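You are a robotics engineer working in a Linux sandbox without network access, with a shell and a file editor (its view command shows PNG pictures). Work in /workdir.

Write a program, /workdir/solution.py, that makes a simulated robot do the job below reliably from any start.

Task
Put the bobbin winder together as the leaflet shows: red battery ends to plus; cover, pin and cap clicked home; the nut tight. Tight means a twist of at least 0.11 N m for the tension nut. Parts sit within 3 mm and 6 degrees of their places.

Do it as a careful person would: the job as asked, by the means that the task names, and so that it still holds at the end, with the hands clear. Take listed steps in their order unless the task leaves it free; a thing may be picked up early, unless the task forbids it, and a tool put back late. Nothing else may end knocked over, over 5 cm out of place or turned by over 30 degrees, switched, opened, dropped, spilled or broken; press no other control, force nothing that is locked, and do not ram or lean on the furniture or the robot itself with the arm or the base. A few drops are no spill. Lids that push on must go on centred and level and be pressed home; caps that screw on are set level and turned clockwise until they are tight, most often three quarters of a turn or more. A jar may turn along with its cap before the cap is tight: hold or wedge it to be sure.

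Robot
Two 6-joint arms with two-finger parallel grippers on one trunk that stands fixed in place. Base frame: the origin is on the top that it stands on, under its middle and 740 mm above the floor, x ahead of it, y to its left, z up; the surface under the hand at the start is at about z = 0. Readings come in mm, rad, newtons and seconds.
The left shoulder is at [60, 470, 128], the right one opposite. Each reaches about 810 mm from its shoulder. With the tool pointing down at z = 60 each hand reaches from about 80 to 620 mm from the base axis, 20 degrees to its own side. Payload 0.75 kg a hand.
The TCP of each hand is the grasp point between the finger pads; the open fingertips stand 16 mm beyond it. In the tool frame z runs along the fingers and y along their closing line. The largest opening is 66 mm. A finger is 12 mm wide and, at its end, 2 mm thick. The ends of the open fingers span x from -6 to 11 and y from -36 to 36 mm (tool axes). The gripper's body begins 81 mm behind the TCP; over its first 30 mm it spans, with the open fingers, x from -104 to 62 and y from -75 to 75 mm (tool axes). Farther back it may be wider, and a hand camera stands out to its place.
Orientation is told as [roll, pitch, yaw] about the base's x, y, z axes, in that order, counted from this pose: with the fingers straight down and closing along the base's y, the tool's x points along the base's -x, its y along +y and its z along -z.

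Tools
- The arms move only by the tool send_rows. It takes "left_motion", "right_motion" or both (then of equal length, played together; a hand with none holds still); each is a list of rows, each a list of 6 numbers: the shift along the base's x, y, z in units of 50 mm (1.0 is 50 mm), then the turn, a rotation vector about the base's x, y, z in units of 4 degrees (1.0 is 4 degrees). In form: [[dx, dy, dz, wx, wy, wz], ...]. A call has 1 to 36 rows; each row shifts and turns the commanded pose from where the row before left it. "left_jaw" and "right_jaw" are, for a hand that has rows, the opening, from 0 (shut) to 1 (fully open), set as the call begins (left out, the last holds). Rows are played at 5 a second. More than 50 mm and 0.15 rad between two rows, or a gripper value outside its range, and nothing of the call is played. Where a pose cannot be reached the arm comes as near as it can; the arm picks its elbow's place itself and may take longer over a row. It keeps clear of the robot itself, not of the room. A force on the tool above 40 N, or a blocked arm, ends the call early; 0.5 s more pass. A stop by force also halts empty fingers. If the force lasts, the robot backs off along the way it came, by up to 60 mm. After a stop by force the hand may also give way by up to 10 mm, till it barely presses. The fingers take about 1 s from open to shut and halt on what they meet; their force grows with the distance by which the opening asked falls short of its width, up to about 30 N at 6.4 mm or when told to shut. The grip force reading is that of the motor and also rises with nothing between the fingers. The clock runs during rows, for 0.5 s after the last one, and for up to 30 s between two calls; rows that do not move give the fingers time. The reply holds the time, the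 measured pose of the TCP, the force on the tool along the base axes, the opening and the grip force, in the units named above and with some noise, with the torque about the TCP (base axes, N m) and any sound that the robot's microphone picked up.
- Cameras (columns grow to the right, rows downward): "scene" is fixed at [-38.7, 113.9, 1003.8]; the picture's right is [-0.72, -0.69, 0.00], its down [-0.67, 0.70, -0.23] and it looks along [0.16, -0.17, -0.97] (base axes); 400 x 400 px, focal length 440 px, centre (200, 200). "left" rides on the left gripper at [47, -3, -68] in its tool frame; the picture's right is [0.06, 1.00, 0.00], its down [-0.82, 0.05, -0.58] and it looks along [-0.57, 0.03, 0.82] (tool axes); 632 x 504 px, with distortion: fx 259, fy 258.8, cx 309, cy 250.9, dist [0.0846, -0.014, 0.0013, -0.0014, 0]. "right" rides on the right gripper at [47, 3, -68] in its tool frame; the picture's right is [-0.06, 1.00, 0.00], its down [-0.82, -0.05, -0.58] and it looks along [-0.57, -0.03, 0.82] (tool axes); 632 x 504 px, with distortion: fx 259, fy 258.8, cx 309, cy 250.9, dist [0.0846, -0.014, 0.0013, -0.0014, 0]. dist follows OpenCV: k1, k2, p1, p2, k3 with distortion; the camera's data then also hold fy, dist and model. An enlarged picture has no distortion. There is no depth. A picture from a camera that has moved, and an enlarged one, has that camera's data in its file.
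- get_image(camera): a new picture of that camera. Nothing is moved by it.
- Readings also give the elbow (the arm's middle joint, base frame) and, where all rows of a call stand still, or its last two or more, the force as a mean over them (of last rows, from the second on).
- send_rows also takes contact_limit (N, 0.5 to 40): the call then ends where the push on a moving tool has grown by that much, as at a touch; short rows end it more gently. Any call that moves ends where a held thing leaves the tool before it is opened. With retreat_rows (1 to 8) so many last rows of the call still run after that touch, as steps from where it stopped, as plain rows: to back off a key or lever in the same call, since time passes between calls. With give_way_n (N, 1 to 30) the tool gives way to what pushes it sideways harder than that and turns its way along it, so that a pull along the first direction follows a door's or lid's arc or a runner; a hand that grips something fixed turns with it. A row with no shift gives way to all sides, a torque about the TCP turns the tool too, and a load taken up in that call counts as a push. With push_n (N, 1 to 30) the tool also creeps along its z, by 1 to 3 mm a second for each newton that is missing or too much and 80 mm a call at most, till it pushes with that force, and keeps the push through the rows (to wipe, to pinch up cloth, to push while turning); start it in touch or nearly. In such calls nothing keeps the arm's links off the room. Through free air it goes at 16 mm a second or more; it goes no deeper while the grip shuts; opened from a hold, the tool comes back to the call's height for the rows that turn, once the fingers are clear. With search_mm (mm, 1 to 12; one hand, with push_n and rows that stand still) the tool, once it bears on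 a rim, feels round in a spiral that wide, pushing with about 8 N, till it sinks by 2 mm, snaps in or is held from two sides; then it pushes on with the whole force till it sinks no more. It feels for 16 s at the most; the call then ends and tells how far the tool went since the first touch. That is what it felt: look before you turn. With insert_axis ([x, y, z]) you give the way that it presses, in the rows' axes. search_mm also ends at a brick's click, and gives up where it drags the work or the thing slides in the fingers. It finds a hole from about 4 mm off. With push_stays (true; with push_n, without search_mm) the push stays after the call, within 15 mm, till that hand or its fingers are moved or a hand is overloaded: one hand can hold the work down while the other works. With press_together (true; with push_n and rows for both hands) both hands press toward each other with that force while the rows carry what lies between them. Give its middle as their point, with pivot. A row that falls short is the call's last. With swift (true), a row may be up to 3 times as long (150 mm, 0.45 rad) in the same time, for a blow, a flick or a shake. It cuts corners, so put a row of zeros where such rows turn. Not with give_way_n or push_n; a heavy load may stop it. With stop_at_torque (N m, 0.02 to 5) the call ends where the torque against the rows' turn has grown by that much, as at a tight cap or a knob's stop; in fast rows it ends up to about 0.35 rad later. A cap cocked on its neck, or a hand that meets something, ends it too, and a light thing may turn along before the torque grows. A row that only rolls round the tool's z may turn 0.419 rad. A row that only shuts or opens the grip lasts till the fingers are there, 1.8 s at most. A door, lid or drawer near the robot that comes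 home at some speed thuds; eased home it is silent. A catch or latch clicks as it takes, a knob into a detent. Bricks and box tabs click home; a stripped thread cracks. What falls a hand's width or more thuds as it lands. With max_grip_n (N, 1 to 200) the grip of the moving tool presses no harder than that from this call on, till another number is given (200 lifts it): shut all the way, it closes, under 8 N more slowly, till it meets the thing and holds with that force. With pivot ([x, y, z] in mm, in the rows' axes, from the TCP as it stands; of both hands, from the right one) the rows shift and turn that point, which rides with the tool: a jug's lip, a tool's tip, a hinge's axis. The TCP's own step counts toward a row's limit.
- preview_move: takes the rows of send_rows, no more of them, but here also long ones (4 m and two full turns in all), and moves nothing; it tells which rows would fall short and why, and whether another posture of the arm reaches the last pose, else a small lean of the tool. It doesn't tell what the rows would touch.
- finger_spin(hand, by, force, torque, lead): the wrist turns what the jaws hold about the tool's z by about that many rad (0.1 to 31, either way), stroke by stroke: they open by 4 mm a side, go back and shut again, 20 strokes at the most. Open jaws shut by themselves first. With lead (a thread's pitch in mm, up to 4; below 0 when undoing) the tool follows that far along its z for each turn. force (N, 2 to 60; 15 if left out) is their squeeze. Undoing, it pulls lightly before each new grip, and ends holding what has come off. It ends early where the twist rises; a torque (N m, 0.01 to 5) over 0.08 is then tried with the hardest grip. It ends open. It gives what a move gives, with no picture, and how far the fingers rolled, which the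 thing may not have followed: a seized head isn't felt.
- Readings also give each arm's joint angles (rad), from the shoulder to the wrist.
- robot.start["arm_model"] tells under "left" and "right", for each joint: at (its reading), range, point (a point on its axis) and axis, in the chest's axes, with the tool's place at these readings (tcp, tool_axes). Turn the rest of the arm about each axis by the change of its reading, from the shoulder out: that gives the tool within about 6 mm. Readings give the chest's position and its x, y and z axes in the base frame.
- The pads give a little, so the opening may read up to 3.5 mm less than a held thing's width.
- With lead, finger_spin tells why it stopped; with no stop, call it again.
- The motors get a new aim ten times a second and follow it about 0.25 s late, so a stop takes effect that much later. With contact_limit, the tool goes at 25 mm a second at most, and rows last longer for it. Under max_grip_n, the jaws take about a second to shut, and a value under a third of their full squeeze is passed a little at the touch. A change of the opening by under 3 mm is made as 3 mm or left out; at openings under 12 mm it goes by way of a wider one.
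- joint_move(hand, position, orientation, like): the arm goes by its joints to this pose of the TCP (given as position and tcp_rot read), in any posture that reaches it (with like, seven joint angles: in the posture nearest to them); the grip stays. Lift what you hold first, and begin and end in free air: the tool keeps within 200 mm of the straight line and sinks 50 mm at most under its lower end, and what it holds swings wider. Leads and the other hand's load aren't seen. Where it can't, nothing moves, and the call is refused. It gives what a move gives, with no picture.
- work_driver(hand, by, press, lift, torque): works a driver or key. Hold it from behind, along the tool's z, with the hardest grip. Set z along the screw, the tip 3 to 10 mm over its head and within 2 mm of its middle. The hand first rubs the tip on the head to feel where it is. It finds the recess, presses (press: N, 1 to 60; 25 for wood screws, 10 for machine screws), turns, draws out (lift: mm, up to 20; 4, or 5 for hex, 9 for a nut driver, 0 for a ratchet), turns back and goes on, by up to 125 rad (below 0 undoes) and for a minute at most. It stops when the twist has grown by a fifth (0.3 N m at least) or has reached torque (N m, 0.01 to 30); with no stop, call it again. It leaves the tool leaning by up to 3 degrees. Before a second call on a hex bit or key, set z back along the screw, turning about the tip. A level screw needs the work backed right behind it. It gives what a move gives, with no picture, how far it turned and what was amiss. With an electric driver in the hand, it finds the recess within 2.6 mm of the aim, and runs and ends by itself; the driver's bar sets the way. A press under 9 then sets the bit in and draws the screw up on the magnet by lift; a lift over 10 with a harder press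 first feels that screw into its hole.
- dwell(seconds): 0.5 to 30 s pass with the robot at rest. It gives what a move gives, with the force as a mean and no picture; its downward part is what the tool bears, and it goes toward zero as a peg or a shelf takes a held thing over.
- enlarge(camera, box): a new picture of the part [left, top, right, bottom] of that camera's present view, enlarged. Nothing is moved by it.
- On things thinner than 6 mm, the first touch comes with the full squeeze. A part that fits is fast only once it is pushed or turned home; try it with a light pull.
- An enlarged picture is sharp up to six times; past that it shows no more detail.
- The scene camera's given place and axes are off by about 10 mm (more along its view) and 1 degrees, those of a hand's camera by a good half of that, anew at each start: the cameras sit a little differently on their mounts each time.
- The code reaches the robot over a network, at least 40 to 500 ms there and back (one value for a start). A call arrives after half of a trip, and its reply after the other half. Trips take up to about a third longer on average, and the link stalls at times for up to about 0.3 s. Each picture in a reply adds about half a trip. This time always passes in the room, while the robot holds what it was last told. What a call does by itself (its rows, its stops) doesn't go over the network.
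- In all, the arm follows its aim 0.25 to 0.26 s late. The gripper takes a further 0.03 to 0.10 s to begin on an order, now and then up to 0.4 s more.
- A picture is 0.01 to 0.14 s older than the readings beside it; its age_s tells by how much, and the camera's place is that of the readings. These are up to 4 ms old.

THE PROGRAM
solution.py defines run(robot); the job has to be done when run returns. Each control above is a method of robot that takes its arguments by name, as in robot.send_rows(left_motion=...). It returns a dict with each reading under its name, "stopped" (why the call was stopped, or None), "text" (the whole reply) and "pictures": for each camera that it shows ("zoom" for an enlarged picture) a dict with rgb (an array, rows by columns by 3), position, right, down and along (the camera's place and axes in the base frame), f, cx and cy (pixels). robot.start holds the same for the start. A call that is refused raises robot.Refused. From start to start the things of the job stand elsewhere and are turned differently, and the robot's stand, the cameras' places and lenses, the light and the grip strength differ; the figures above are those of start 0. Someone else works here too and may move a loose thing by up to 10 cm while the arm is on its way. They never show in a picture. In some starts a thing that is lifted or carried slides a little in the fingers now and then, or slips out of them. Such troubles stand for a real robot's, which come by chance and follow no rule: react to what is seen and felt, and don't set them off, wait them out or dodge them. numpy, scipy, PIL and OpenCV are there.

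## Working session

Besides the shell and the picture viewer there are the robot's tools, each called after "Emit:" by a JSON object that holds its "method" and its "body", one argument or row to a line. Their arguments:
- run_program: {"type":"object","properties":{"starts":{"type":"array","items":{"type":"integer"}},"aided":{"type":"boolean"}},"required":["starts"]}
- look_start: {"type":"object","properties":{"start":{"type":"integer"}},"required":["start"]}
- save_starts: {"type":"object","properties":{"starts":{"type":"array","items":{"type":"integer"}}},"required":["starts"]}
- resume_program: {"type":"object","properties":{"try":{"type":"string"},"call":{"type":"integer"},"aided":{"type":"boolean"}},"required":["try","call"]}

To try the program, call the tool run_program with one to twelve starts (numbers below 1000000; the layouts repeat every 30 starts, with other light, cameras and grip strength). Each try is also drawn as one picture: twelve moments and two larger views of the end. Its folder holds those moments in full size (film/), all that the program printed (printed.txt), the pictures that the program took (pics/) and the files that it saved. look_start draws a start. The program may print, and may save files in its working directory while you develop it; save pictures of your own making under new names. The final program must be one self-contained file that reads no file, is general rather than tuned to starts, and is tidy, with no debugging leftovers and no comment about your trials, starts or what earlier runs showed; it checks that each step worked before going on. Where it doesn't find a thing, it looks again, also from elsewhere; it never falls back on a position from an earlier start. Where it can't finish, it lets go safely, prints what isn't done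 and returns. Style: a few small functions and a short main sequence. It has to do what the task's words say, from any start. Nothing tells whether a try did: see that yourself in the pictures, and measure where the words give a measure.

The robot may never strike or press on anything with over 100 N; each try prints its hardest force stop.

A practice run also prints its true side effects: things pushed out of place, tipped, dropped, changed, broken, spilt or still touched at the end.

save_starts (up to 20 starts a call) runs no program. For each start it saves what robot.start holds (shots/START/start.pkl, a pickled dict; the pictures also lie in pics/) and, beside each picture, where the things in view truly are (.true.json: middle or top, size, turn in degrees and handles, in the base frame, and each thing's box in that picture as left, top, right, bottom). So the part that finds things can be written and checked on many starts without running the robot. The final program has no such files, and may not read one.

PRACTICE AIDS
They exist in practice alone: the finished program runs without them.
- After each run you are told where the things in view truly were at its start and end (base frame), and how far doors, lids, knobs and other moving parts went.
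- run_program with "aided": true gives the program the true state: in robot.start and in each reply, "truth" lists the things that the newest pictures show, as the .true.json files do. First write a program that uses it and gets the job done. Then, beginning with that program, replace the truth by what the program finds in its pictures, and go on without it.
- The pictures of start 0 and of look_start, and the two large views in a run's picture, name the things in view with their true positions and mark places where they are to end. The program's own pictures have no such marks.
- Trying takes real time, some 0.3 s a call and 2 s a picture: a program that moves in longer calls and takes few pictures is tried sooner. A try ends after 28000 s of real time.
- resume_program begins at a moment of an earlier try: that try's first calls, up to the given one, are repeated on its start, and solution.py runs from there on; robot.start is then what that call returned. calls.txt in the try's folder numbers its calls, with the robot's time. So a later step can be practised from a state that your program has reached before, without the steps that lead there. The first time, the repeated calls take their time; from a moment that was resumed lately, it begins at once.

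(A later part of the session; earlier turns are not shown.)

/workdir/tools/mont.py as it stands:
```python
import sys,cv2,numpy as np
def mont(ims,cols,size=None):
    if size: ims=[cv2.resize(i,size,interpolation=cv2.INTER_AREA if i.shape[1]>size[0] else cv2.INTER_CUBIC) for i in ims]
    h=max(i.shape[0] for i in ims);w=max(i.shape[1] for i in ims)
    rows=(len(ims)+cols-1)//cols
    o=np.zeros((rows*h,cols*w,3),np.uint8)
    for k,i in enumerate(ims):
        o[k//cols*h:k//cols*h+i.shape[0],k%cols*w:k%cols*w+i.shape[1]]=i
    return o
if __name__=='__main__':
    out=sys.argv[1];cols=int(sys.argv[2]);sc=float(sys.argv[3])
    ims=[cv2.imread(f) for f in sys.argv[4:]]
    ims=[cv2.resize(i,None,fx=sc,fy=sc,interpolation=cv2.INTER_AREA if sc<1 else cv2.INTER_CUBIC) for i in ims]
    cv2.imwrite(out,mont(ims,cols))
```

View /workdir/view/a.png

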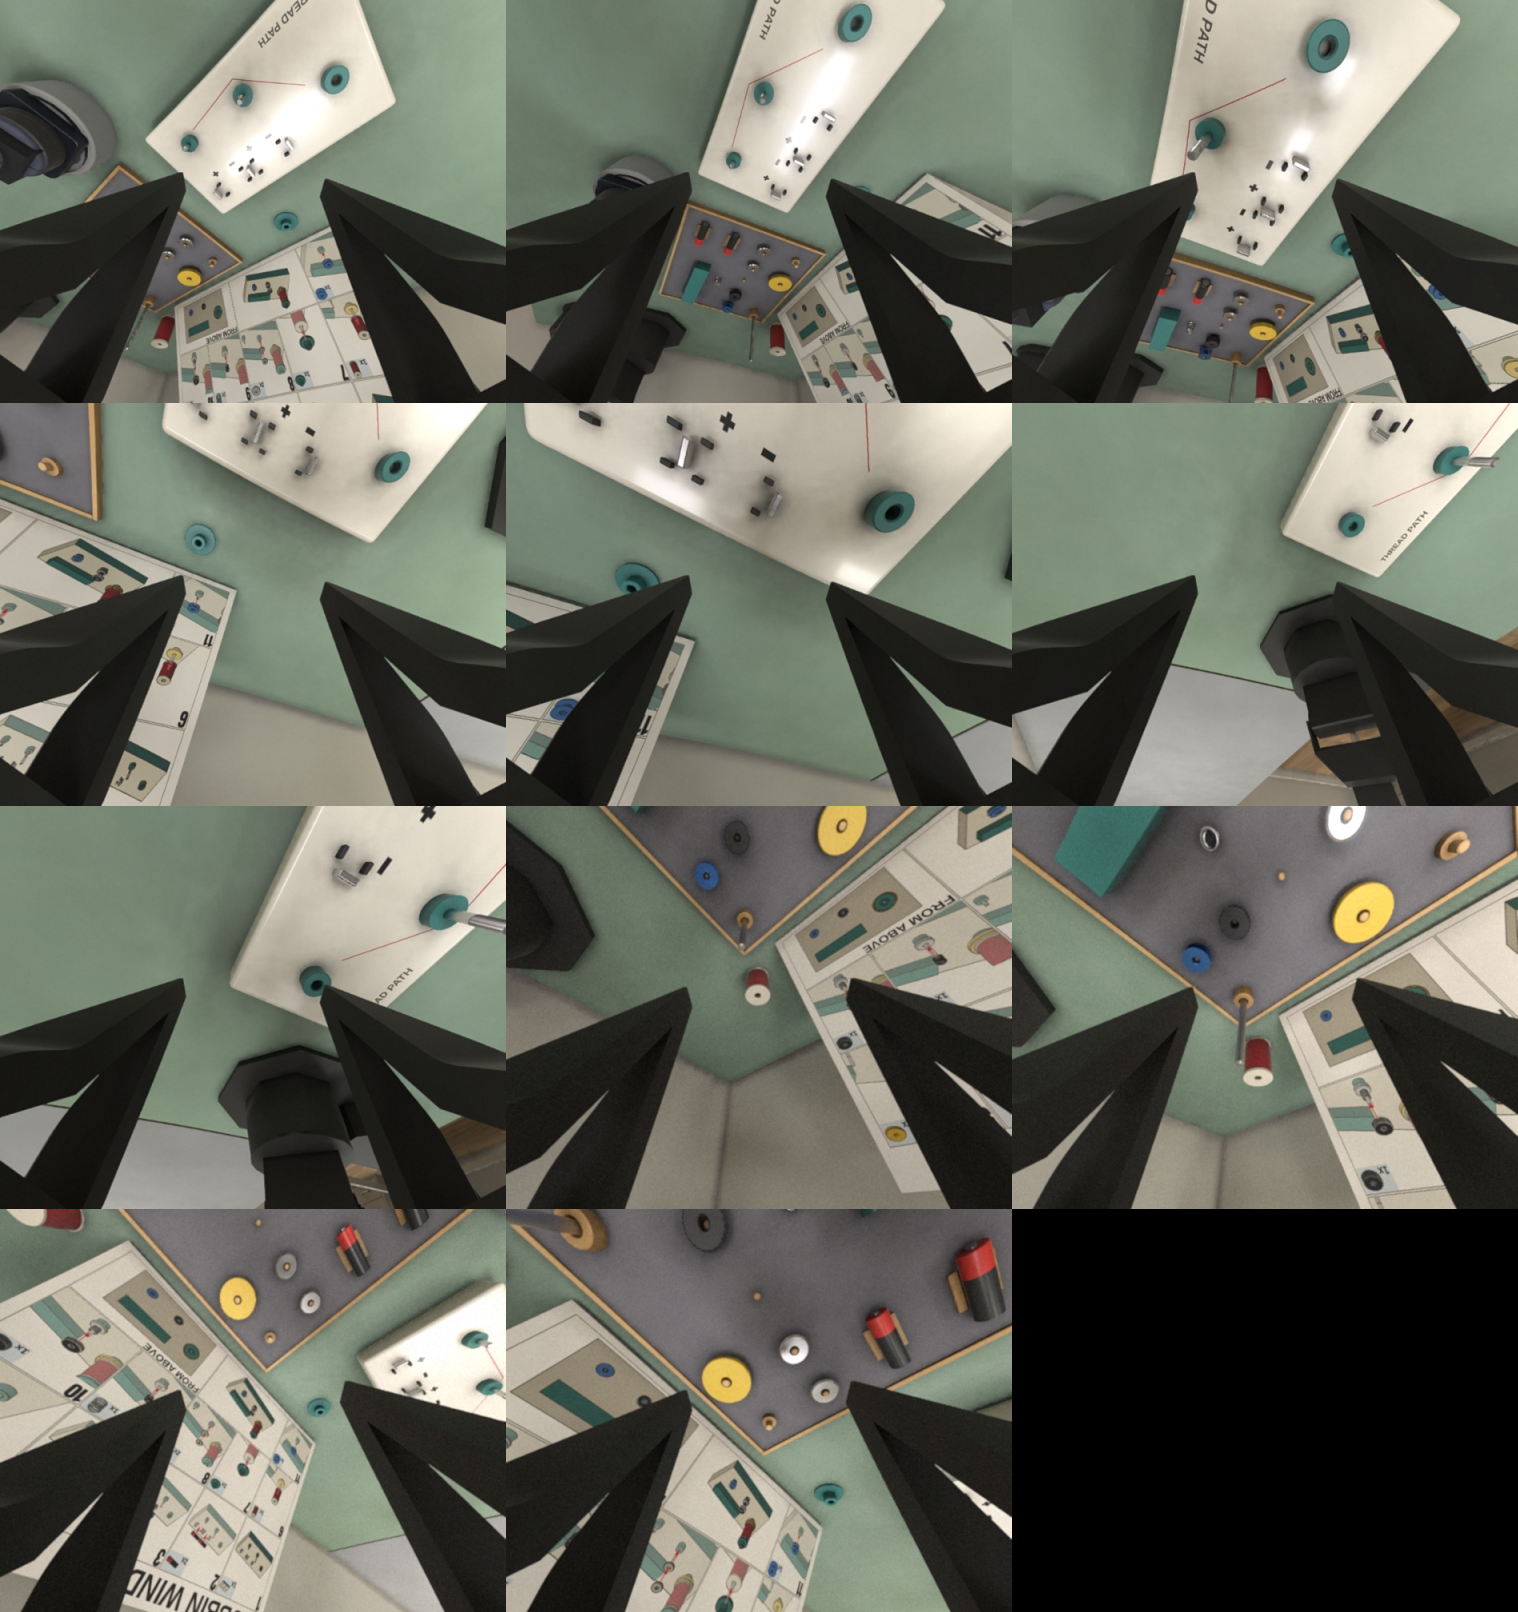

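```bash
cd /workdir; cat > dev/kin.py <<'E'
import numpy as np
from scipy.spatial.transform import Rotation as Rot
def rv(v): return Rot.from_rotvec(v).as_matrix()
def fk_model(m,q,chest=(0,0,128)):
    T=np.eye(4)
    for i in range(7):
        a=np.array(m['axis'][i]);
        if not a.any(): continue
        a=a/np.linalg.norm(a);p=np.array(m['point'][i]);R=rv(a*(q[i]-m['at'][i]))
        M=np.eye(4);M[:3,:3]=R;M[:3,3]=p-R@p;T=T@M
    return T[:3,:3]@m['tcp']+T[:3,3]+chest, T[:3,:3]@np.array(m['tool_axes']).T
def zero(m):
    T=np.eye(4);out=[]
    for i in range(7):
        a=np.array(m['axis'][i]);
        if not a.any(): continue
        a=a/np.linalg.norm(a);p=np.array(m['point'][i])
        out.append((T[:3,:3]@p+T[:3,3],T[:3,:3]@a))
        R=rv(a*(-m['at'][i]))
        M=np.eye(4);M[:3,:3]=R;M[:3,3]=p-R@p;T=T@M
    return out,fk_model(m,np.zeros(7),0)
E
python3 - <<'E'
import pickle,sys; sys.path.insert(0,'dev')
from kin import *
np.set_printoptions(precision=3,suppress=True,linewidth=200)
LOG,T,M=pickle.load(open('runs/005_start7/log.pkl','rb'))
for h in M:
    o,t=zero(M[h]); print(h)
    for a in o: print(a)
    print(t)
for c in LOG:
    p,R=fk_model(M[c['hand']],c['q']); print(c['hand'],c['q'],c['p'],p-c['p'],np.degrees(Rot.from_matrix(R@c['R'].T).as_rotvec()), c['R'].T@(c['position']-c['p']))
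E
```

```text
left
(array([ 60., 470., -48.]), array([ 0.,  0., -1.]))
(array([ 60., 470.,   0.]), array([0., 1., 0.]))
(array([119.53 , 470.061, 300.058]), array([0., 1., 0.]))
(array([119.61 , 469.992, 500.038]), array([-0., -0., -1.]))
(array([119.545, 469.987, 600.007]), array([0., 1., 0.]))
(array([119.533, 470.008, 704.816]), array([-0.,  0., -1.]))
(array([119.491, 469.998, 799.824]), array([[ 1.   ,  0.001, -0.001],
       [-0.001,  1.   , -0.   ],
       [ 0.001,  0.   ,  1.   ]]))
right
(array([  60., -470.,  -48.]), array([0., 0., 1.]))
(array([  60., -470.,   -0.]), array([0., 1., 0.]))
(array([ 119.524, -470.01 ,  300.075]), array([0., 1., 0.]))
(array([ 119.546, -470.012,  500.102]), array([ 0., -0.,  1.]))
(array([ 119.606, -470.052,  600.082]), array([ 0.,  1., -0.]))
(array([ 119.607, -469.958,  704.789]), array([ 0., -0.,  1.]))
(array([ 119.481, -470.008,  799.794]), array([[ 1.   , -0.001, -0.001],
       [ 0.001,  1.   , -0.   ],
       [ 0.001,  0.   ,  1.   ]]))
left [ 1.339 -0.185  0.     1.847  0.016  1.475  0.103] [126.8 174.5 207. ] [-0.29  -0.122 -0.234] [-0.034  0.008 -0.096] [ 47.202  -2.956 -69.203]
left [ 1.208 -0.183  0.     2.14   0.019  1.182 -0.04 ] [157.3 204.8 121.2] [-0.383 -0.036 -0.101] [ 0.072 -0.003 -0.055] [ 47.901  -2.804 -68.501]
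left [ 1.002 -0.028  0.     1.679 -0.005  1.478  1.318] [251.4 173.6 206.2] [-0.586 -0.135 -0.437] [ 0.044  0.093 -0.09 ] [ 47.402  -2.371 -69.254]
left [ 1.037 -0.084  0.     2.063 -0.01   1.173  1.372] [218.  205.9 113.5] [ 0.03   0.448 -0.384] [ 0.078 -0.014 -0.009] [ 47.176  -1.859 -68.356]
left [ 0.744 -0.304  0.     1.986 -0.023  1.496  2.634] [253.1 299.  199.1] [-0.327 -0.162  0.089] [-0.111 -0.047 -0.017] [ 46.216  -2.938 -69.293]
left [ 0.923 -0.255  0.     2.204 -0.023  1.203  2.833] [219.5 265.9 123. ] [-0.051  0.538 -0.158] [0.08  0.023 0.034] [ 46.516  -2.454 -68.521]
right [ 0.939 -0.065  0.     1.553 -0.016  1.665  1.719] [ 261.4 -200.1  255.9] [ 0.007 -0.262  0.467] [ 0.069 -0.094 -0.126] [ 47.413   2.199 -68.293]
right [ 1.084 -0.024  0.     1.868 -0.017  1.293  1.873] [ 222.9 -169.1  148.6] [ 0.05  -0.2    0.109] [ 0.042  0.029 -0.078] [ 47.142   2.658 -67.842]
right [1.103 0.297 0.    1.061 0.009 1.778 0.325] [256.6 -77.9 261. ] [-0.065  0.691  0.097] [ 0.132 -0.047  0.055] [ 46.903   3.097 -68.422]
right [1.143 0.168 0.    1.674 0.007 1.325 0.354] [ 221.8 -111.8  133.7] [ 0.028 -0.16   0.104] [-0.082  0.036  0.073] [ 47.962   2.886 -67.975]
right [ 1.337  0.143  0.     1.36   0.019  1.662 -0.717] [148.3 -83.8 237.2] [-0.21   0.357 -0.05 ] [ 0.057  0.075 -0.077] [ 46.906   3.209 -68.355]
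right [ 1.23   0.12   0.     1.794  0.019  1.262 -0.84 ] [ 180.4 -119.2  117.6] [ 0.021 -0.124  0.598] [0.06  0.01  0.009] [ 47.417   3.248 -67.955]
right [ 1.227  0.12   0.     1.805  0.023  1.25  -0.845] [ 180.3 -120.1  115.4] [ 0.16  -0.205 -0.295] [-0.06   0.061  0.032] [ 46.818   2.896 -68.306]
right [ 1.227  0.12   0.     1.805  0.023  1.25  -0.845] [ 180.3 -120.1  115.4] [ 0.16  -0.205 -0.295] [-0.06   0.061  0.032] [ 46.818   2.896 -68.306]
```

```bash
cd /workdir; cat > dev/base0.py <<'E'
import numpy as np, cv2, pickle, time
from scipy.spatial.transform import Rotation as Rot
np.set_printoptions(precision=2,suppress=True,linewidth=200)
R0=np.diag([-1.,1,-1])
LOG=[];MOV=[]
def Rof(rpy): return Rot.from_euler('xyz',rpy).as_matrix()@R0
def rv(v): return Rot.from_rotvec(v).as_matrix()
def Rz(a): return rv([0,0,a])
def Ry(a): return rv([0,a,0])
UP=np.array([59.55,0,300]);FORE=300.;HAND=199.8
def shoulder(h): return np.array([60,470. if h=='left' else -470.,128])
def fk(h,t):
    A=Rz(t[0])@Ry(t[1]);B=A@Ry(t[2]);R=B@Rz(t[3])@Ry(t[4])@Rz(t[5])
    return shoulder(h)+A@UP+B[:,2]*FORE+R[:,2]*HAND,R
def ik(h,p,R):
    w=p-HAND*R[:,2]-shoulder(h);a=np.linalg.norm(UP);d=np.linalg.norm(w);off=np.arctan2(UP[0],UP[2])
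    el=np.arccos((d*d-a*a-FORE**2)/(2*a*FORE))
    t0=np.arctan2(w[1],w[0]);t1=np.arctan2(np.hypot(*w[:2]),w[2])-np.arctan2(FORE*np.sin(el),a+FORE*np.cos(el))-off;t2=el+off
    W=(Rz(t0)@Ry(t1+t2)).T@R
    return np.array([t0,t1,t2,np.arctan2(W[1,2],W[0,2]),np.arccos(W[2,2]),np.arctan2(W[2,1],-W[2,0])])
class Arm:
    def __init__(s,robot,h):
        s.robot,s.h=robot,h; s.upd(robot.start); s.cp,s.cR=s.p.copy(),s.R.copy()
    def upd(s,r):
        s.r=r; s.p=np.array(r[s.h+'_position']); s.R=Rof(r[s.h+'_tcp_rot']); s.q=np.array(r[s.h+'_joint angles']); s.f=np.array(r[s.h+'_force']); s.w=r[s.h+'_width']; s.t=np.array(r[s.h+'_wrist_torque'])
    def rows(s,rows,jaw=None,tag='',**k):
        a={s.h+'_motion':[list(map(float,r)) for r in rows]}
        if jaw is not None: a[s.h+'_jaw']=jaw
        r=s.robot.send_rows(**a,**k); s.upd(r)
        for w in rows:
            s.cp=s.cp+np.array(w[:3])*50; s.cR=rv(np.radians(w[3:])*4)@s.cR
        MOV.append(dict(h=s.h,cp=s.cp,cR=s.cR,p=s.p,R=s.R,q=s.q,f=s.f,t=s.t,tag=tag,text=r['text'],w=s.w))
        extra=[l for l in r['text'].split('\n') if not l.startswith(('left','right','chest','time_s'))]
        if r['stopped'] or extra: print('STOP',r['stopped'],extra)
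        return r
    def step(s,d,w=(0,0,0),n=None,still=0,**k):
        d=np.array(d,float);w=np.array(w,float)
        n=n or int(max(1,np.ceil(np.linalg.norm(d)/30),np.ceil(np.linalg.norm(w)/0.12)))
        return s.rows([list(d/n/50)+list(np.degrees(w)/n/4)]*n+[[0]*6]*still,**k)
    def to(s,p,R,**k): return s.step(np.array(p)-s.cp,Rot.from_matrix(R@s.cR.T).as_rotvec(),**k)
    def go(s,p,rpy=(0,0,0),**k): return s.to(p,Rof(np.radians(rpy)),**k)
    def pic(s,tag=''):
        r=s.robot.get_image(camera=s.h); c=dict(r['pictures'][s.h]); c.update(hand=s.h,q=s.q,p=s.p,R=s.R,w=s.w,f_=s.f,t_=s.t,tag=tag,truth=r.get('truth'),cp=s.cp,cR=s.cR); LOG.append(c); return c
    def zoom(s,box,tag=''):
        r=s.robot.enlarge(camera=s.h,box=box); c=dict(r['pictures']['zoom']); c.update(hand=s.h,q=s.q,p=s.p,R=s.R,w=s.w,tag=tag,box=box); LOG.append(c); return c
    def err(s): return s.p-s.cp, np.degrees(Rot.from_matrix(s.R@s.cR.T).as_rotvec())
def thing(robot,n,i=0): return [t for t in robot.start['truth'] if n in t['name']][i]
def dump(robot):
    pickle.dump((LOG,MOV,robot.start.get('truth')),open('log.pkl','wb'))
E
cat > dev/e2.py <<'E'
def run(robot):
    L,R=Arm(robot,'left'),Arm(robot,'right')
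    rng=np.random.default_rng(0)
    b=np.array(thing(robot,'body')['centre']); t=np.array(thing(robot,'tray')['centre'])
    R.go([300,-400,250],(0,0,30))
    L.go([b[0],b[1],180],(0,0,-60))
    t0=ik('left',L.cp,L.cR)
    print(robot.preview_move(left_motion=[[1,0,0,0,0,0]])['text'])
    th=t0.copy()
    for j in range(6):
        for d in [0.04,-0.04]+[0.004]*6+[-0.004]*6:
            th[j]+=d*(1 if j<3 else 2); L.to(*fk('left',th),tag='j%d'%j)
    for i in range(6):
        L.to(*fk('left',t0+rng.normal(size=6)*0.05))
        rows=[];cp,cR=L.cp,L.cR
        for a in [1,1,-.85,-.85,.7,.7,-.55,-.55,.4,.4,-.25,-.25,.1,.1,0,0]:
            p,Rr=fk('left',t0+a*np.array([.012,.015,.02,.03,.03,.03]))
            rows.append(list((p-cp)/50)+list(np.degrees(Rot.from_matrix(Rr@cR.T).as_rotvec())/4));cp,cR=p,Rr
        L.rows(rows,tag='dither'); print('dither',L.err())
    for yaw in(-150,-100,-50,0,50):
        for z,back in((170,30),(110,-10)):
            a=np.radians(yaw)
            L.go([b[0]+back*np.cos(a),b[1]+back*np.sin(a),z],(0,0,yaw),still=1); L.pic('body')
    L.go([250,350,250],(0,0,-45))
    for yaw in(-20,40,100,160):
        for z,back in((230,-20),(140,-30)):
            a=np.radians(yaw)
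            R.go([t[0]+back*np.cos(a),t[1]+back*np.sin(a),z],(0,0,yaw),still=1); R.pic('tray')
    dump(robot)
E
cat dev/base0.py dev/e2.py > solution.py
```

```text
(no output)
```

Emit:
{"method": "run_program", "body": {
  "starts": [26],
  "aided": true
}}

```text
start 26: the program crashed; ended at 75 s after 91 calls; force stops 0; side effects: none; picture: runs/006_start26/film.png
truly, at the start (base frame, mm): bobbin winder body middle [236.0, 162.0, 42.0], turned -83.0 degrees; battery middle [268.0, -53.0, 15.0], turned 172.0 degrees; battery middle [213.0, -55.0, 15.0], turned 172.0 degrees; spool rest middle [395.0, -104.0, 19.0], turned -88.0 degrees; piecing thread spool middle [411.0, 49.0, 28.0], turned 52.0 degrees; tension disc middle [328.0, -41.0, 18.0], turned -88.0 degrees; tension disc middle [329.0, -91.0, 18.0], turned -88.0 degrees; tension spring middle [324.0, -200.0, 15.0], turned -110.0 degrees; large bobbin middle [334.0, -241.0, 20.0], turned -88.0 degrees; battery cover middle [30.0, -150.0, 10.0], turned 94.0 degrees; spool pin middle [399.0, -239.0, 57.0], turned -88.0 degrees; spool cap middle [393.0, 134.0, 8.0], turned -116.0 degrees; tension nut middle [260.0, -136.0, 16.0], turned -62.0 degrees; bobbin winder leaflet middle [574.0, 48.0, 133.0], turned -92.0 degrees; grey parts tray middle [306.0, -142.0, 13.0], turned -88.0 degrees
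truly, at the end (base frame, mm): bobbin winder body middle [236.0, 162.0, 42.0], turned -83.0 degrees; battery middle [268.0, -53.0, 15.0], turned 172.0 degrees; battery middle [213.0, -55.0, 15.0], turned 172.0 degrees; spool rest middle [395.0, -104.0, 19.0], turned -88.0 degrees; piecing thread spool middle [411.0, 49.0, 28.0], turned 52.0 degrees; tension disc middle [328.0, -41.0, 18.0], turned -88.0 degrees; tension disc middle [329.0, -91.0, 18.0], turned -88.0 degrees; tension spring middle [324.0, -200.0, 15.0], turned -110.0 degrees; large bobbin middle [334.0, -241.0, 20.0], turned -88.0 degrees; battery cover middle [30.0, -150.0, 10.0], turned 94.0 degrees; spool pin middle [399.0, -239.0, 57.0], turned -88.0 degrees; spool cap middle [393.0, 134.0, 8.0], turned -116.0 degrees; tension nut middle [260.0, -136.0, 16.0], turned -62.0 degrees; bobbin winder leaflet middle [574.0, 48.0, 133.0], turned -92.0 degrees; grey parts tray middle [306.0, -142.0, 13.0], turned -88.0 degrees
every row is in reach
dither (array([-1.8,  0.8,  1.1]), array([-0.04,  1.44,  0.08]))
Traceback (most recent call last):
  File "solution.py", line 68, in run
    L.rows(rows,tag='dither'); print('dither',L.err())
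    ~~~~~~^^^^^^^^^^^^^^^^^^^
  File "solution.py", line 29, in rows
    r=s.robot.send_rows(**a,**k); s.upd(r)
Refused: row 1 steps farther than a row can; nothing moved
```

```bash
cd /workdir; sed -i 's/rng.normal(size=6)\*0.05))/rng.uniform(-1,1,size=6)*0.03))/; s/^def run(robot)/def main(robot)/; /dump(robot)/d' dev/e2.py; cat >> dev/base0.py <<'E'
def run(robot):
    try: main(robot)
    finally: dump(robot)
E
cat dev/base0.py dev/e2.py > solution.py
```

```text
(no output)
```

Emit:
{"method": "run_program", "body": {
  "starts": [26],
  "aided": true
}}

```text
start 26: the program ran to its end; ended at 138 s after 136 calls; force stops 0; side effects: none; picture: runs/007_start26/film.png
truly, at the start (base frame, mm): bobbin winder body middle [236.0, 162.0, 42.0], turned -83.0 degrees; battery middle [268.0, -53.0, 15.0], turned 172.0 degrees; battery middle [213.0, -55.0, 15.0], turned 172.0 degrees; spool rest middle [395.0, -104.0, 19.0], turned -88.0 degrees; piecing thread spool middle [411.0, 49.0, 28.0], turned 52.0 degrees; tension disc middle [328.0, -41.0, 18.0], turned -88.0 degrees; tension disc middle [329.0, -91.0, 18.0], turned -88.0 degrees; tension spring middle [324.0, -200.0, 15.0], turned -110.0 degrees; large bobbin middle [334.0, -241.0, 20.0], turned -88.0 degrees; battery cover middle [30.0, -150.0, 10.0], turned 94.0 degrees; spool pin middle [399.0, -239.0, 57.0], turned -88.0 degrees; spool cap middle [393.0, 134.0, 8.0], turned -116.0 degrees; tension nut middle [260.0, -136.0, 16.0], turned -62.0 degrees; bobbin winder leaflet middle [574.0, 48.0, 133.0], turned -92.0 degrees; grey parts tray middle [306.0, -142.0, 13.0], turned -88.0 degrees
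truly, at the end (base frame, mm): bobbin winder body middle [236.0, 162.0, 42.0], turned -83.0 degrees; battery middle [268.0, -53.0, 15.0], turned 172.0 degrees; battery middle [213.0, -55.0, 15.0], turned 172.0 degrees; spool rest middle [395.0, -104.0, 19.0], turned -88.0 degrees; piecing thread spool middle [411.0, 49.0, 28.0], turned 52.0 degrees; tension disc middle [328.0, -41.0, 18.0], turned -88.0 degrees; tension disc middle [329.0, -91.0, 18.0], turned -88.0 degrees; tension spring middle [324.0, -200.0, 15.0], turned -110.0 degrees; large bobbin middle [334.0, -241.0, 20.0], turned -88.0 degrees; battery cover middle [30.0, -150.0, 10.0], turned 94.0 degrees; spool cap middle [393.0, 134.0, 8.0], turned -116.0 degrees; tension nut middle [260.0, -136.0, 16.0], turned -62.0 degrees; grey parts tray middle [306.0, -142.0, 13.0], turned -88.0 degrees; bobbin winder leaflet middle [574.0, 48.0, 133.0], turned -92.0 degrees
every row is in reach
dither (array([-1.8,  0.8,  1.4]), array([ 0.05,  1.41, -0.27]))
dither (array([-1.2,  0.7,  2.3]), array([-0.16,  1.43, -0.15]))
dither (array([-1.7,  1.4,  4.6]), array([-0.25,  1.24,  0.02]))
dither (array([-1.1, -0.2,  5.2]), array([-0.39,  1.03, -0.1 ]))
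dither (array([-1.5,  0.4,  3.9]), array([-0.41,  1.28,  0.01]))
dither (array([-0.1,  1.2,  4.5]), array([-0.26,  1.37,  0.02]))
```

```bash
cd /workdir; python3 - <<'E'
import sys; sys.path.insert(0,'dev')
from base0 import *
np.set_printoptions(precision=1,suppress=True,linewidth=200)
LOG,MOV,T=pickle.load(open('runs/007_start26/log.pkl','rb'))
prev=None
for k,m in enumerate(MOV):
    a=ik(m['h'],m['cp'],m['cR']);q=ik(m['h'],m['p'],m['R'])
    d=(a-q+np.pi)%(2*np.pi)-np.pi
    if m['tag'].startswith('j'):
        j=int(m['tag'][1])
        if MOV[k-1]['tag']!=m['tag']: print('\n',m['tag'],end=' ')
        print('%.1f'%(d[j]*1000),end=' ')
    else: print('\n',m['h'][0],m['tag'],d*1000,'dq',(q-prev)*1000 if prev is not None else '',end='')
    prev=q
E
```

```text
 r  [  2.1 -17.8  16.9 -12.2 -12.4   2.5] dq 
 l  [-12.4 -22.9  25.3  17.1 -30.5  -7.5] dq [-1320.9   360.1  -134.9   -29.3  -210.5   245.4]
 j0 -6.3 -13.0 -8.7 -5.2 -4.7 -6.0 -5.2 -6.6 -10.6 -11.9 -12.8 -13.0 -12.4 -13.1 
 j1 19.4 -20.3 -16.2 -12.0 -7.6 -3.8 0.6 4.5 0.9 -3.1 -7.1 -11.1 -14.3 -14.3 
 j2 18.2 0.4 6.0 11.8 15.3 18.8 18.7 16.6 11.3 8.9 5.1 3.7 6.3 3.6 
 j3 30.1 9.9 22.0 18.9 26.9 22.7 25.7 24.6 16.6 17.7 18.8 19.9 20.0 14.0 
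 j4 -18.9 -32.1 -22.1 -14.2 -15.7 -17.9 -10.1 -11.0 -21.3 -25.3 -27.2 -16.9 -22.5 -26.5 
 j5 -9.0 -29.8 -21.0 -13.1 -8.1 -12.4 -4.4 -12.6 -20.5 -20.0 -22.0 -22.0 -25.2 -17.7 
 l  [ -5.6 -17.3  -0.7  13.3 -10.5  -5.4] dq [  1.2   1.4 -16.5 -19.1  10.8  12.5]
 l dither [ -8.5  -2.6   7.7  21.1 -18.3 -16.3] dq [ -5.3  -0.9  19.2  21.2 -11.1 -13.9]
 l  [ -6.8  10.9  10.5  23.5 -14.1 -18.5] dq [  4.7   0.2  -0.2  23.7  14.8 -27.7]
 l dither [-11.   -1.5   9.3  23.1 -18.1 -17.1] dq [ -2.2  -1.4  -1.5 -25.7 -15.   28.4]
 l  [ -9.4 -16.   16.1  17.7 -10.  -16. ] dq [ 19.9 -13.5   7.  -14.   13.7   1.4]
 l dither [ -9.7   4.4  10.   21.2 -21.6 -12.4] dq [-21.2   7.6  -7.7  16.  -10.1  -6.1]
 l  [-12.   -0.2  -1.   15.9 -14.8  -7.2] dq [ -9.7   0.1 -17.2 -17.2   3.4   3.6]
 l dither [ -7.7   1.8  15.2  19.2 -20.2 -12.2] dq [ 7.7  2.5 12.1 19.2 -4.8 -3.8]
 l  [-11.2  -4.6  20.9  25.  -17.2 -18.3] dq [10.4 -0.5 24.2 23.   8.1 15.1]
 l dither [ -9.9   2.3  10.3  23.2 -17.7 -13. ] dq [ -8.2   0.1 -19.2 -27.1 -10.6 -14.4]
 l  [ -6.4  -4.9   2.2  25.4 -17.4 -18.6] dq [  7.9   0.5 -13.9  11.1   1.2  -5.8]
 l dither [-14.4   0.5  14.3  23.1 -23.1 -17.4] dq [ -3.3   1.2   9.8 -11.    4.2  10.2]
 l  [ -8.   -2.4  33.8  16.1 -54.2  -8.6] dq [ -90.7   13.2    2.     7.1   -0.7 1477.7]
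 l  [ -2.3   7.6  31.9  17.3 -62.   -8.3] dq [ 106.9   42.5  145.8   -1.3 -188.6  112.2]
 l  [-11.2   8.5  11.9  23.5 -29.7 -21.5] dq [ -70.1   17.9 -212.8   -6.2  181.6 -938.4]
 l  [ -7.  -19.   28.   23.8 -47.3 -15. ] dq [  65.   -14.9  246.6   -0.3 -202.6   62.6]
 l  [ -8.5  14.5   2.4  19.  -14.  -14.8] dq [  -3.    28.4 -262.2    4.8  192.6 -877.4]
 l  [-10.5  -8.8  11.8  19.1 -23.3 -16.8] dq [ -17.1  -45.3  286.8   -0.1 -218.3  -17. ]
 l  [ 2.1 15.8 -3.1 -0.5 -6.3 -8.8] dq [  62.9   -0.4 -224.4   19.6  198.2 -805.2]
 l  [ -4.5   8.1  16.   -0.2 -18.3  -8.4] dq [ -88.6   -1.3  201.1   -0.3 -199.3  -95.6]
 l  [ 14.1 -15.2  -0.4 -19.2  -9.6   9.6] dq [  87.8  -48.1 -106.1   18.9  185.2 -784.2]
 l  [  7.7  25.    9.8 -20.4 -19.9  15.1] dq [-101.3   57.    79.5    1.2 -176.5 -113.3]
 l  [-17.2 -23.9  24.2  22.4 -27.3 -13.4] dq [ 539.5 -462.6   26.2  -42.8  478.2 2201. ]
 r  [ -0.8  13.9 -15.7   8.7   4.   -0.3] dq [1521.5  557.7 -520.3   13.7  -66.5 1088.5]
 r  [-0.1 17.2 -0.4  6.8 -0.9  0.5] dq [  23.4   19.   256.9    1.9 -289.5   23.3]
 r  [  3.7 -23.7  -7.  -10.3  -2.9  -1.6] dq [  -63.6   -30.7  -200.2    17.2   280.3 -1104.9]
 r  [  6.  -10.    6.9  -9.3 -12.2   6.3] dq [   3.9  -10.3  285.    -1.1 -292.9   -1.7]
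 r  [ 10.4  -3.7  11.3 -19.9 -27.4   1. ] dq [  -59.1    11.3  -330.8    10.6   324.1 -1096.6]
 r  [  6.9   9.4  12.3 -18.5 -26.4  13. ] dq [ -15.8   -1.4  286.4   -1.4 -300.1  -31.3]
 r  [  3.5 -11.7  17.7  -4.9 -40.5  -3.2] dq [   13.6    79.4  -387.6   -13.7   338.1 -1020.8]
 r  [  1.4  -1.8  26.9  -3.8 -49.    0.7] dq [ -20.4   26.6  241.2   -1.  -278.5  -26.4]
```

```bash
cd /workdir; python3 tools/mont.py view/a.png 3 0.9 $(ls runs/007_start26/pics/*left.png | grep -v 000_ | sed -n '2p;3p;4p;6p;7p;10p')
```

```text
(no output)
```

View /workdir/view/a.png

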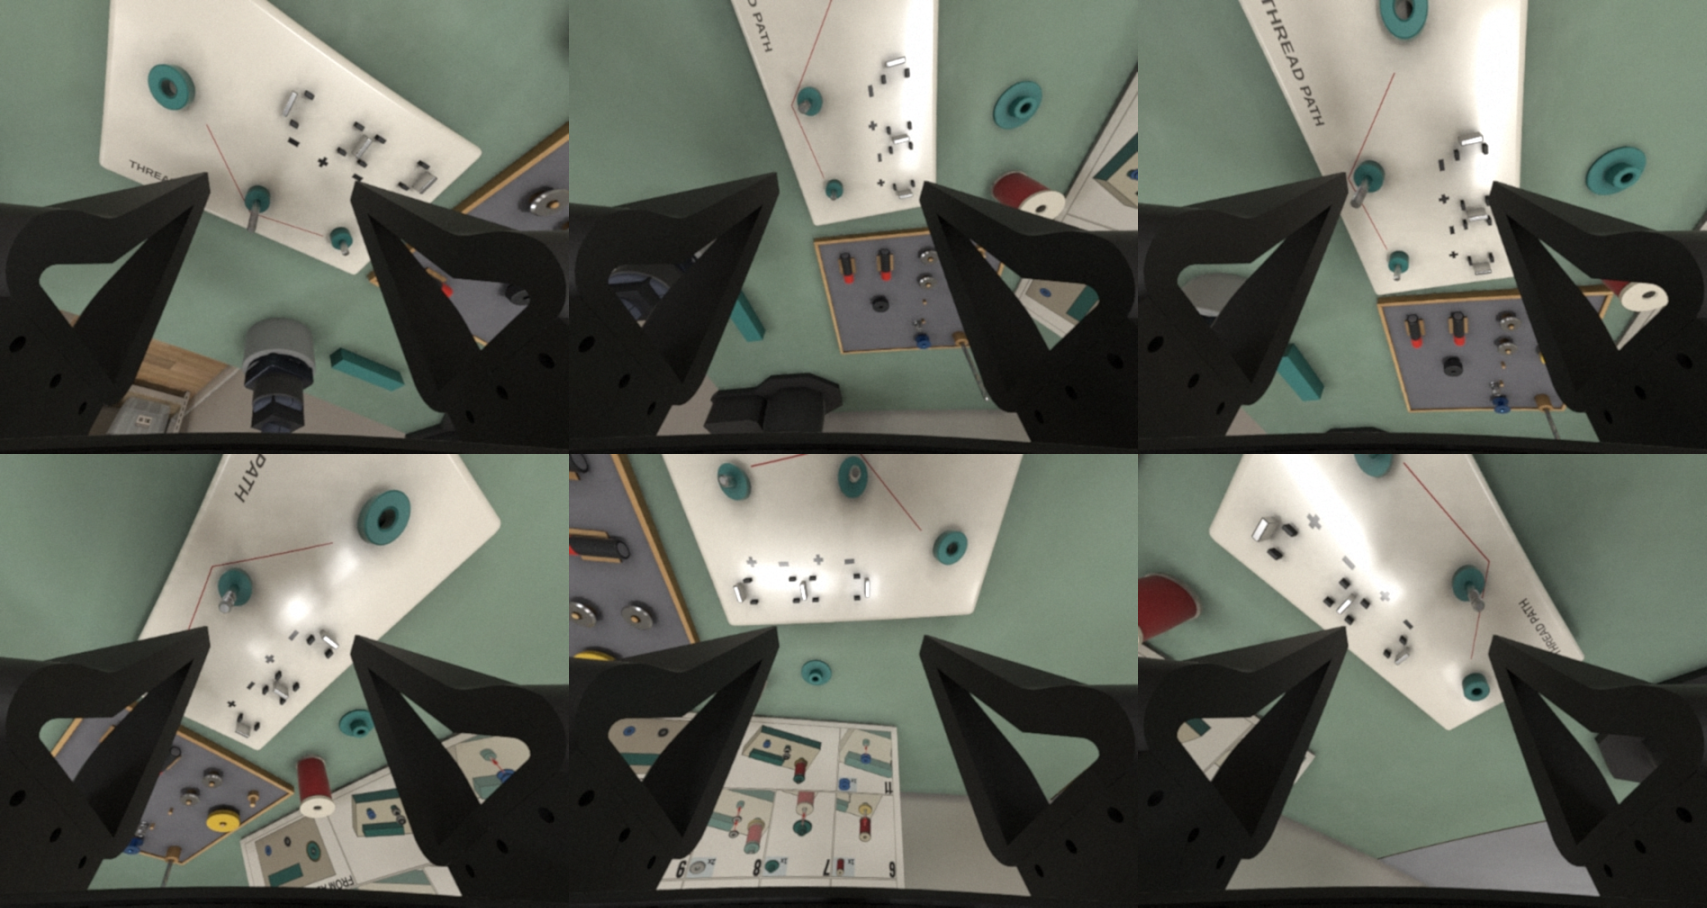

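```bash
cd /workdir; python3 - <<'E'
import pickle,numpy as np
np.set_printoptions(precision=3,suppress=True,linewidth=200)
for s in list(range(14,40)):
    d=pickle.load(open(f'shots/{s}/start.pkl','rb'))
    p=d['pictures'];m=d['arm_model']
    o=[]
    for h in('left','right'):
        c=p[h];A=np.array(m[h]['tool_axes'])
        o+=[c['f'],c['cx'],c['cy'],c.get('dist'),c['rgb'].shape[:2],np.round(A@(c['position']-np.array(d[h+'_position']))),A@c['along']]
    if o[0]!=259 or o[7]!=259: print(s,*o)
LOG,MOV,T=pickle.load(open('runs/007_start26/log.pkl','rb'))
for c in LOG[0],LOG[-1]: print({k:v for k,v in c.items() if k in('f','cx','cy','dist','w')},c['rgb'].shape, c['R'].T@(c['position']-c['p']),c['R'].T@c['along'])
E
python3 tools/mont.py view/a.png 6 0.42 $(for i in 0 1 2 3 4 5 6 7 8 9 10 11 12 13 14 15 16 17 18 19 20 21 22 23 24 25 26 27 28 29; do echo shots/$i/pics/000_left.png; done)
```

```text
{'f': 259.0, 'cx': 309.0, 'cy': 250.9, 'dist': array([ 0.085, -0.014,  0.001, -0.001,  0.   ]), 'w': 66.1} (504, 632, 3) [ 47.284  -2.106 -68.638] [-0.574  0.033  0.818]
{'f': 259.0, 'cx': 309.0, 'cy': 250.9, 'dist': array([ 0.085, -0.014,  0.001, -0.001,  0.   ]), 'w': 66.1} (504, 632, 3) [ 46.581   2.622 -67.924] [-0.573 -0.036  0.819]
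```

View /workdir/view/a.png

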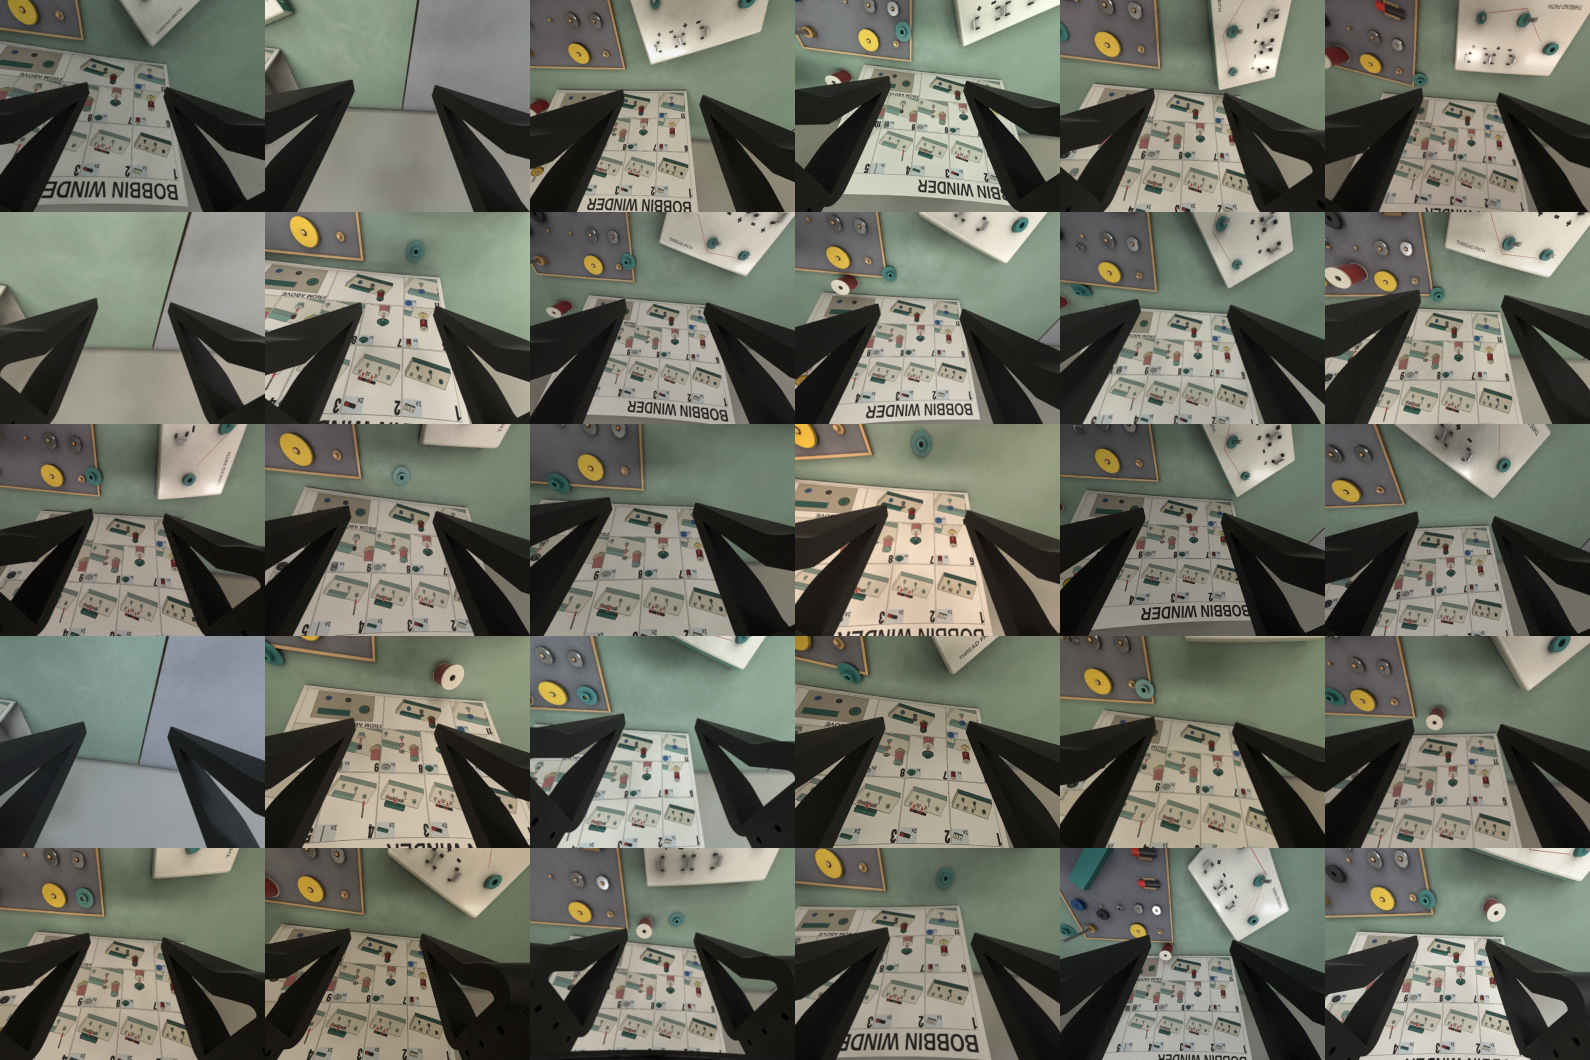

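```bash
cd /workdir; cat > dev/e3.py <<'E'
def proj(c,p):
    d=np.array(p,float)-c['position']; x=np.array([[d@c['right'],d@c['down'],d@c['along']]])
    K=np.array([[c['f'],0,c['cx']],[0,c['fy'],c['cy']],[0,0,1]])
    return cv2.projectPoints(x,np.zeros(3),np.zeros(3),K,np.array(c['dist']))[0].ravel()
def sync(A,p,rpy):
    r=A.robot.joint_move(hand=A.h,position=list(p),orientation=list(np.radians(rpy))); A.upd(r); A.cp=np.array(p,float);A.cR=Rof(np.radians(rpy)); print(r['text'][-200:],A.err())
def look(A,p,yaw,pitch,dist,half,tag):
    R=Rz(np.radians(yaw))@Ry(np.radians(-pitch))@R0
    A.to(np.array(p)-R@(np.array([-.574,0,.819])*dist+[47,0,-68]+np.array([.819,0,.574])*dist*0.35),R,still=1)
    c=A.pic(tag); u=proj(c,p); u=np.clip(u,half*1.26,[632-half*1.26,504-half])
    u[1]=max(u[1]-half*0.2,half)
    A.zoom([int(u[0]-half*1.254),int(u[1]-half),int(u[0]+half*1.254),int(u[1]+half)],tag)
def main(robot):
    L,R=Arm(robot,'left'),Arm(robot,'right')
    B=thing(robot,'body');b=np.array(B['centre']);Rb=Rz(np.radians(B['yaw']))
    sync(R,[300,-400,250],(0,0,30)); sync(L,[b[0],b[1],220],(0,0,-60))
    for yaw,pitch in((-100,-15),(-20,15)):
        for n,p in(('socket',[-85,0,0]),('stud',[0,-35,15]),('spindle',[80,-35,5]),('clip0',[-10,35,0]),('clip1',[40,35,0]),('clip2',[90,35,0])):
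            look(L,b+Rb@p,yaw,pitch,160,60,n)
    L.go([250,350,250],(0,0,-45))
    for n,i in(('battery',0),('battery',1),('disc',0),('rest',0),('cap',0),('nut',0),('spring',0),('bobbin',0),('cover',0),('piecing',0),('pin',0)):
        t=thing(robot,n,i);R.go([R.cp[0],R.cp[1],170],(0,0,60))
        look(R,t['centre'],60,10,{'cover':190,'piecing':190,'pin':220}.get(n,170),{'cover':110,'piecing':70,'pin':90}.get(n,55),n)
E
cat dev/base0.py dev/e3.py > solution.py
```

```text
(no output)
```

Emit:
{"method": "run_program", "body": {
  "starts": [24],
  "aided": true
}}

```text
start 24: the program ran to its end; ended at 64 s after 83 calls; force stops 0; side effects: none; picture: runs/008_start24/film.png
truly, at the start (base frame, mm): bobbin winder body middle [165.0, 171.0, 42.0], turned -176.0 degrees; battery middle [209.0, -50.0, 15.0], turned 158.0 degrees; battery middle [154.0, -50.0, 15.0], turned 158.0 degrees; spool rest middle [334.0, -105.0, 19.0], turned -90.0 degrees; piecing thread spool middle [92.0, -138.0, 28.0], turned -109.0 degrees; tension disc middle [269.0, -40.0, 18.0], turned -90.0 degrees; tension disc middle [269.0, -90.0, 18.0], turned -90.0 degrees; tension spring middle [243.0, -142.0, 15.0], turned 23.0 degrees; large bobbin middle [269.0, -240.0, 20.0], turned -90.0 degrees; battery cover middle [179.0, -190.0, 18.0], turned -90.0 degrees; spool pin middle [334.0, -240.0, 57.0], turned -90.0 degrees; spool cap middle [334.0, -40.0, 23.0], turned -90.0 degrees; tension nut middle [247.0, -186.0, 16.0], turned -177.0 degrees; bobbin winder leaflet middle [530.0, 15.0, 133.0], turned -91.0 degrees; grey parts tray middle [244.0, -140.0, 13.0], turned -90.0 degrees
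truly, at the end (base frame, mm): bobbin winder body middle [165.0, 171.0, 42.0], turned -176.0 degrees; battery middle [209.0, -50.0, 15.0], turned 158.0 degrees; battery middle [154.0, -50.0, 15.0], turned 158.0 degrees; spool rest middle [334.0, -105.0, 19.0], turned -90.0 degrees; piecing thread spool middle [92.0, -138.0, 28.0], turned -109.0 degrees; tension disc middle [269.0, -40.0, 18.0], turned -90.0 degrees; tension disc middle [269.0, -90.0, 18.0], turned -90.0 degrees; tension spring middle [243.0, -142.0, 15.0], turned 23.0 degrees; large bobbin middle [269.0, -240.0, 20.0], turned -90.0 degrees; battery cover middle [179.0, -190.0, 18.0], turned -90.0 degrees; spool pin middle [334.0, -240.0, 57.0], turned -90.0 degrees; spool cap middle [334.0, -40.0, 23.0], turned -90.0 degrees; tension nut middle [247.0, -186.0, 16.0], turned -177.0 degrees; grey parts tray middle [244.0, -140.0, 13.0], turned -90.0 degrees; bobbin winder leaflet middle [530.0, 15.0, 133.0], turned -91.0 degrees
int angles: [0.288, -0.332, 0.0, 1.861, 0.0, 1.632, -0.234]
right_elbow: [20.0, -481.9, 431.0]
chest position: [0.0, -0.1, 128.0]
chest axes: [[1.0, -0.0001, 0.0], [0.0001, 1.0, 0.0], [0.0, 0.0, 1.0]] (array([ 4. ,  2.5, -5.6]), array([-0.24,  0.99, -0.09]))
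ight_joint angles: [0.286, -0.333, 0.0, 1.862, 0.0, 1.634, -0.236]
right_elbow: [20.0, -481.9, 431.0]
chest position: [0.0, -0.1, 128.0]
chest axes: [[1.0, 0.0, 0.0], [0.0, 1.0, 0.0], [0.0, 0.0, 1.0]] (array([ 2.4, -2.1, -7.8]), array([1.63, 0.62, 0.52]))
STOP stopped in row 14 (right hand): the arm was blocked (upper arm on something outside); the commanded pose is now the measured one ['the right upper arm leant on something, up to 39 N', 'hardest press of base, trunk or arm so far: 38 N', 'stops so far: 1', 'stopped in row 14 (right hand): the arm was blocked (upper arm on something outside); the commanded pose is now the measured one']
STOP None ['the right upper arm leant on something, up to 13 N', 'hardest press of base, trunk or arm so far: 38 N', 'stops so far: 1']
STOP None ['hardest press of base, trunk or arm so far: 38 N', 'stops so far: 1']
STOP None ['hardest press of base, trunk or arm so far: 38 N', 'stops so far: 1']
STOP None ['hardest press of base, trunk or arm so far: 38 N', 'stops so far: 1']
```

```bash
cd /workdir; python3 - <<'E'
import sys; sys.path.insert(0,'dev')
from base0 import *
LOG,MOV,T=pickle.load(open('runs/008_start24/log.pkl','rb'))
for m in MOV[-8:]: print(m['cp'],m['p'],m['q'],[l for l in m['text'].split('\n') if 'right_elbow' in l or 'leant' in l or 'time' in l])
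E
ls runs/008_start24/film; python3 tools/mont.py view/a.png 3 1 $(ls runs/008_start24/pics/*zoom.png | sed -n '1p;2p;3p;4p;5p;6p;8p;9p;11p')
```

```text
[ 232.94 -159.43  170.  ] [ 250.5 -161.   179. ] [ 1.02  0.06  0.    1.66  0.    1.48 -0.03] ['time_s: 50.1', 'right_elbow: [100.8, -403.1, 424.1]']
[154.94 153.57 145.46] [192.8  72.9 159.1] [ 1.34  0.78  0.    0.6  -0.02  1.71  0.29] ['time_s: 52.5', 'right_elbow: [117.9, -224.0, 300.9]']
[154.94 153.57 170.  ] [191.3  74.4 166. ] [ 1.34  0.94  0.    0.27 -0.01  1.92  0.29] ['time_s: 53.5', 'right_elbow: [124.0, -200.9, 258.0]']
[ 164.34 -215.39  140.55] [ 197.5 -253.6  136.2] [ 1.   -0.38  0.    2.27  0.01  1.11 -0.06] ['time_s: 56.9', 'right_elbow: [30.1, -516.9, 428.9]', 'the right upper arm leant on something, up to 39 N']
[ 164.34 -215.39  170.  ] [ 196.9 -252.6  167.6] [ 1.01 -0.3   0.    2.09  0.    1.37 -0.05] ['time_s: 58.1', 'right_elbow: [43.0, -496.8, 432.1]', 'the right upper arm leant on something, up to 13 N']
[  77.34 -163.39  150.55] [ 129.8 -208.3  150.6] [ 1.33 -0.31  0.    2.16 -0.04  1.2   0.29] ['time_s: 59.5', 'right_elbow: [52.1, -504.9, 431.9]']
[  77.34 -163.39  170.  ] [ 128.4 -210.9  171.6] [ 1.31 -0.24  0.    2.02  0.01  1.42  0.25] ['time_s: 60.8', 'right_elbow: [56.2, -483.9, 434.0]']
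[ 312.44 -277.35  208.19] [ 360.  -322.8  207.5] [ 0.41 -0.14  0.    1.8   0.07  1.39 -0.65] ['time_s: 63.3', 'right_elbow: [76.0, -463.0, 433.0]']
00_0s.png
01_6s.png
02_11s.png
03_17s.png
04_22s.png
05_27s.png
06_39s.png
07_44s.png
08_50s.png
09_57s.png
10_63s.png
11_64s.png
```

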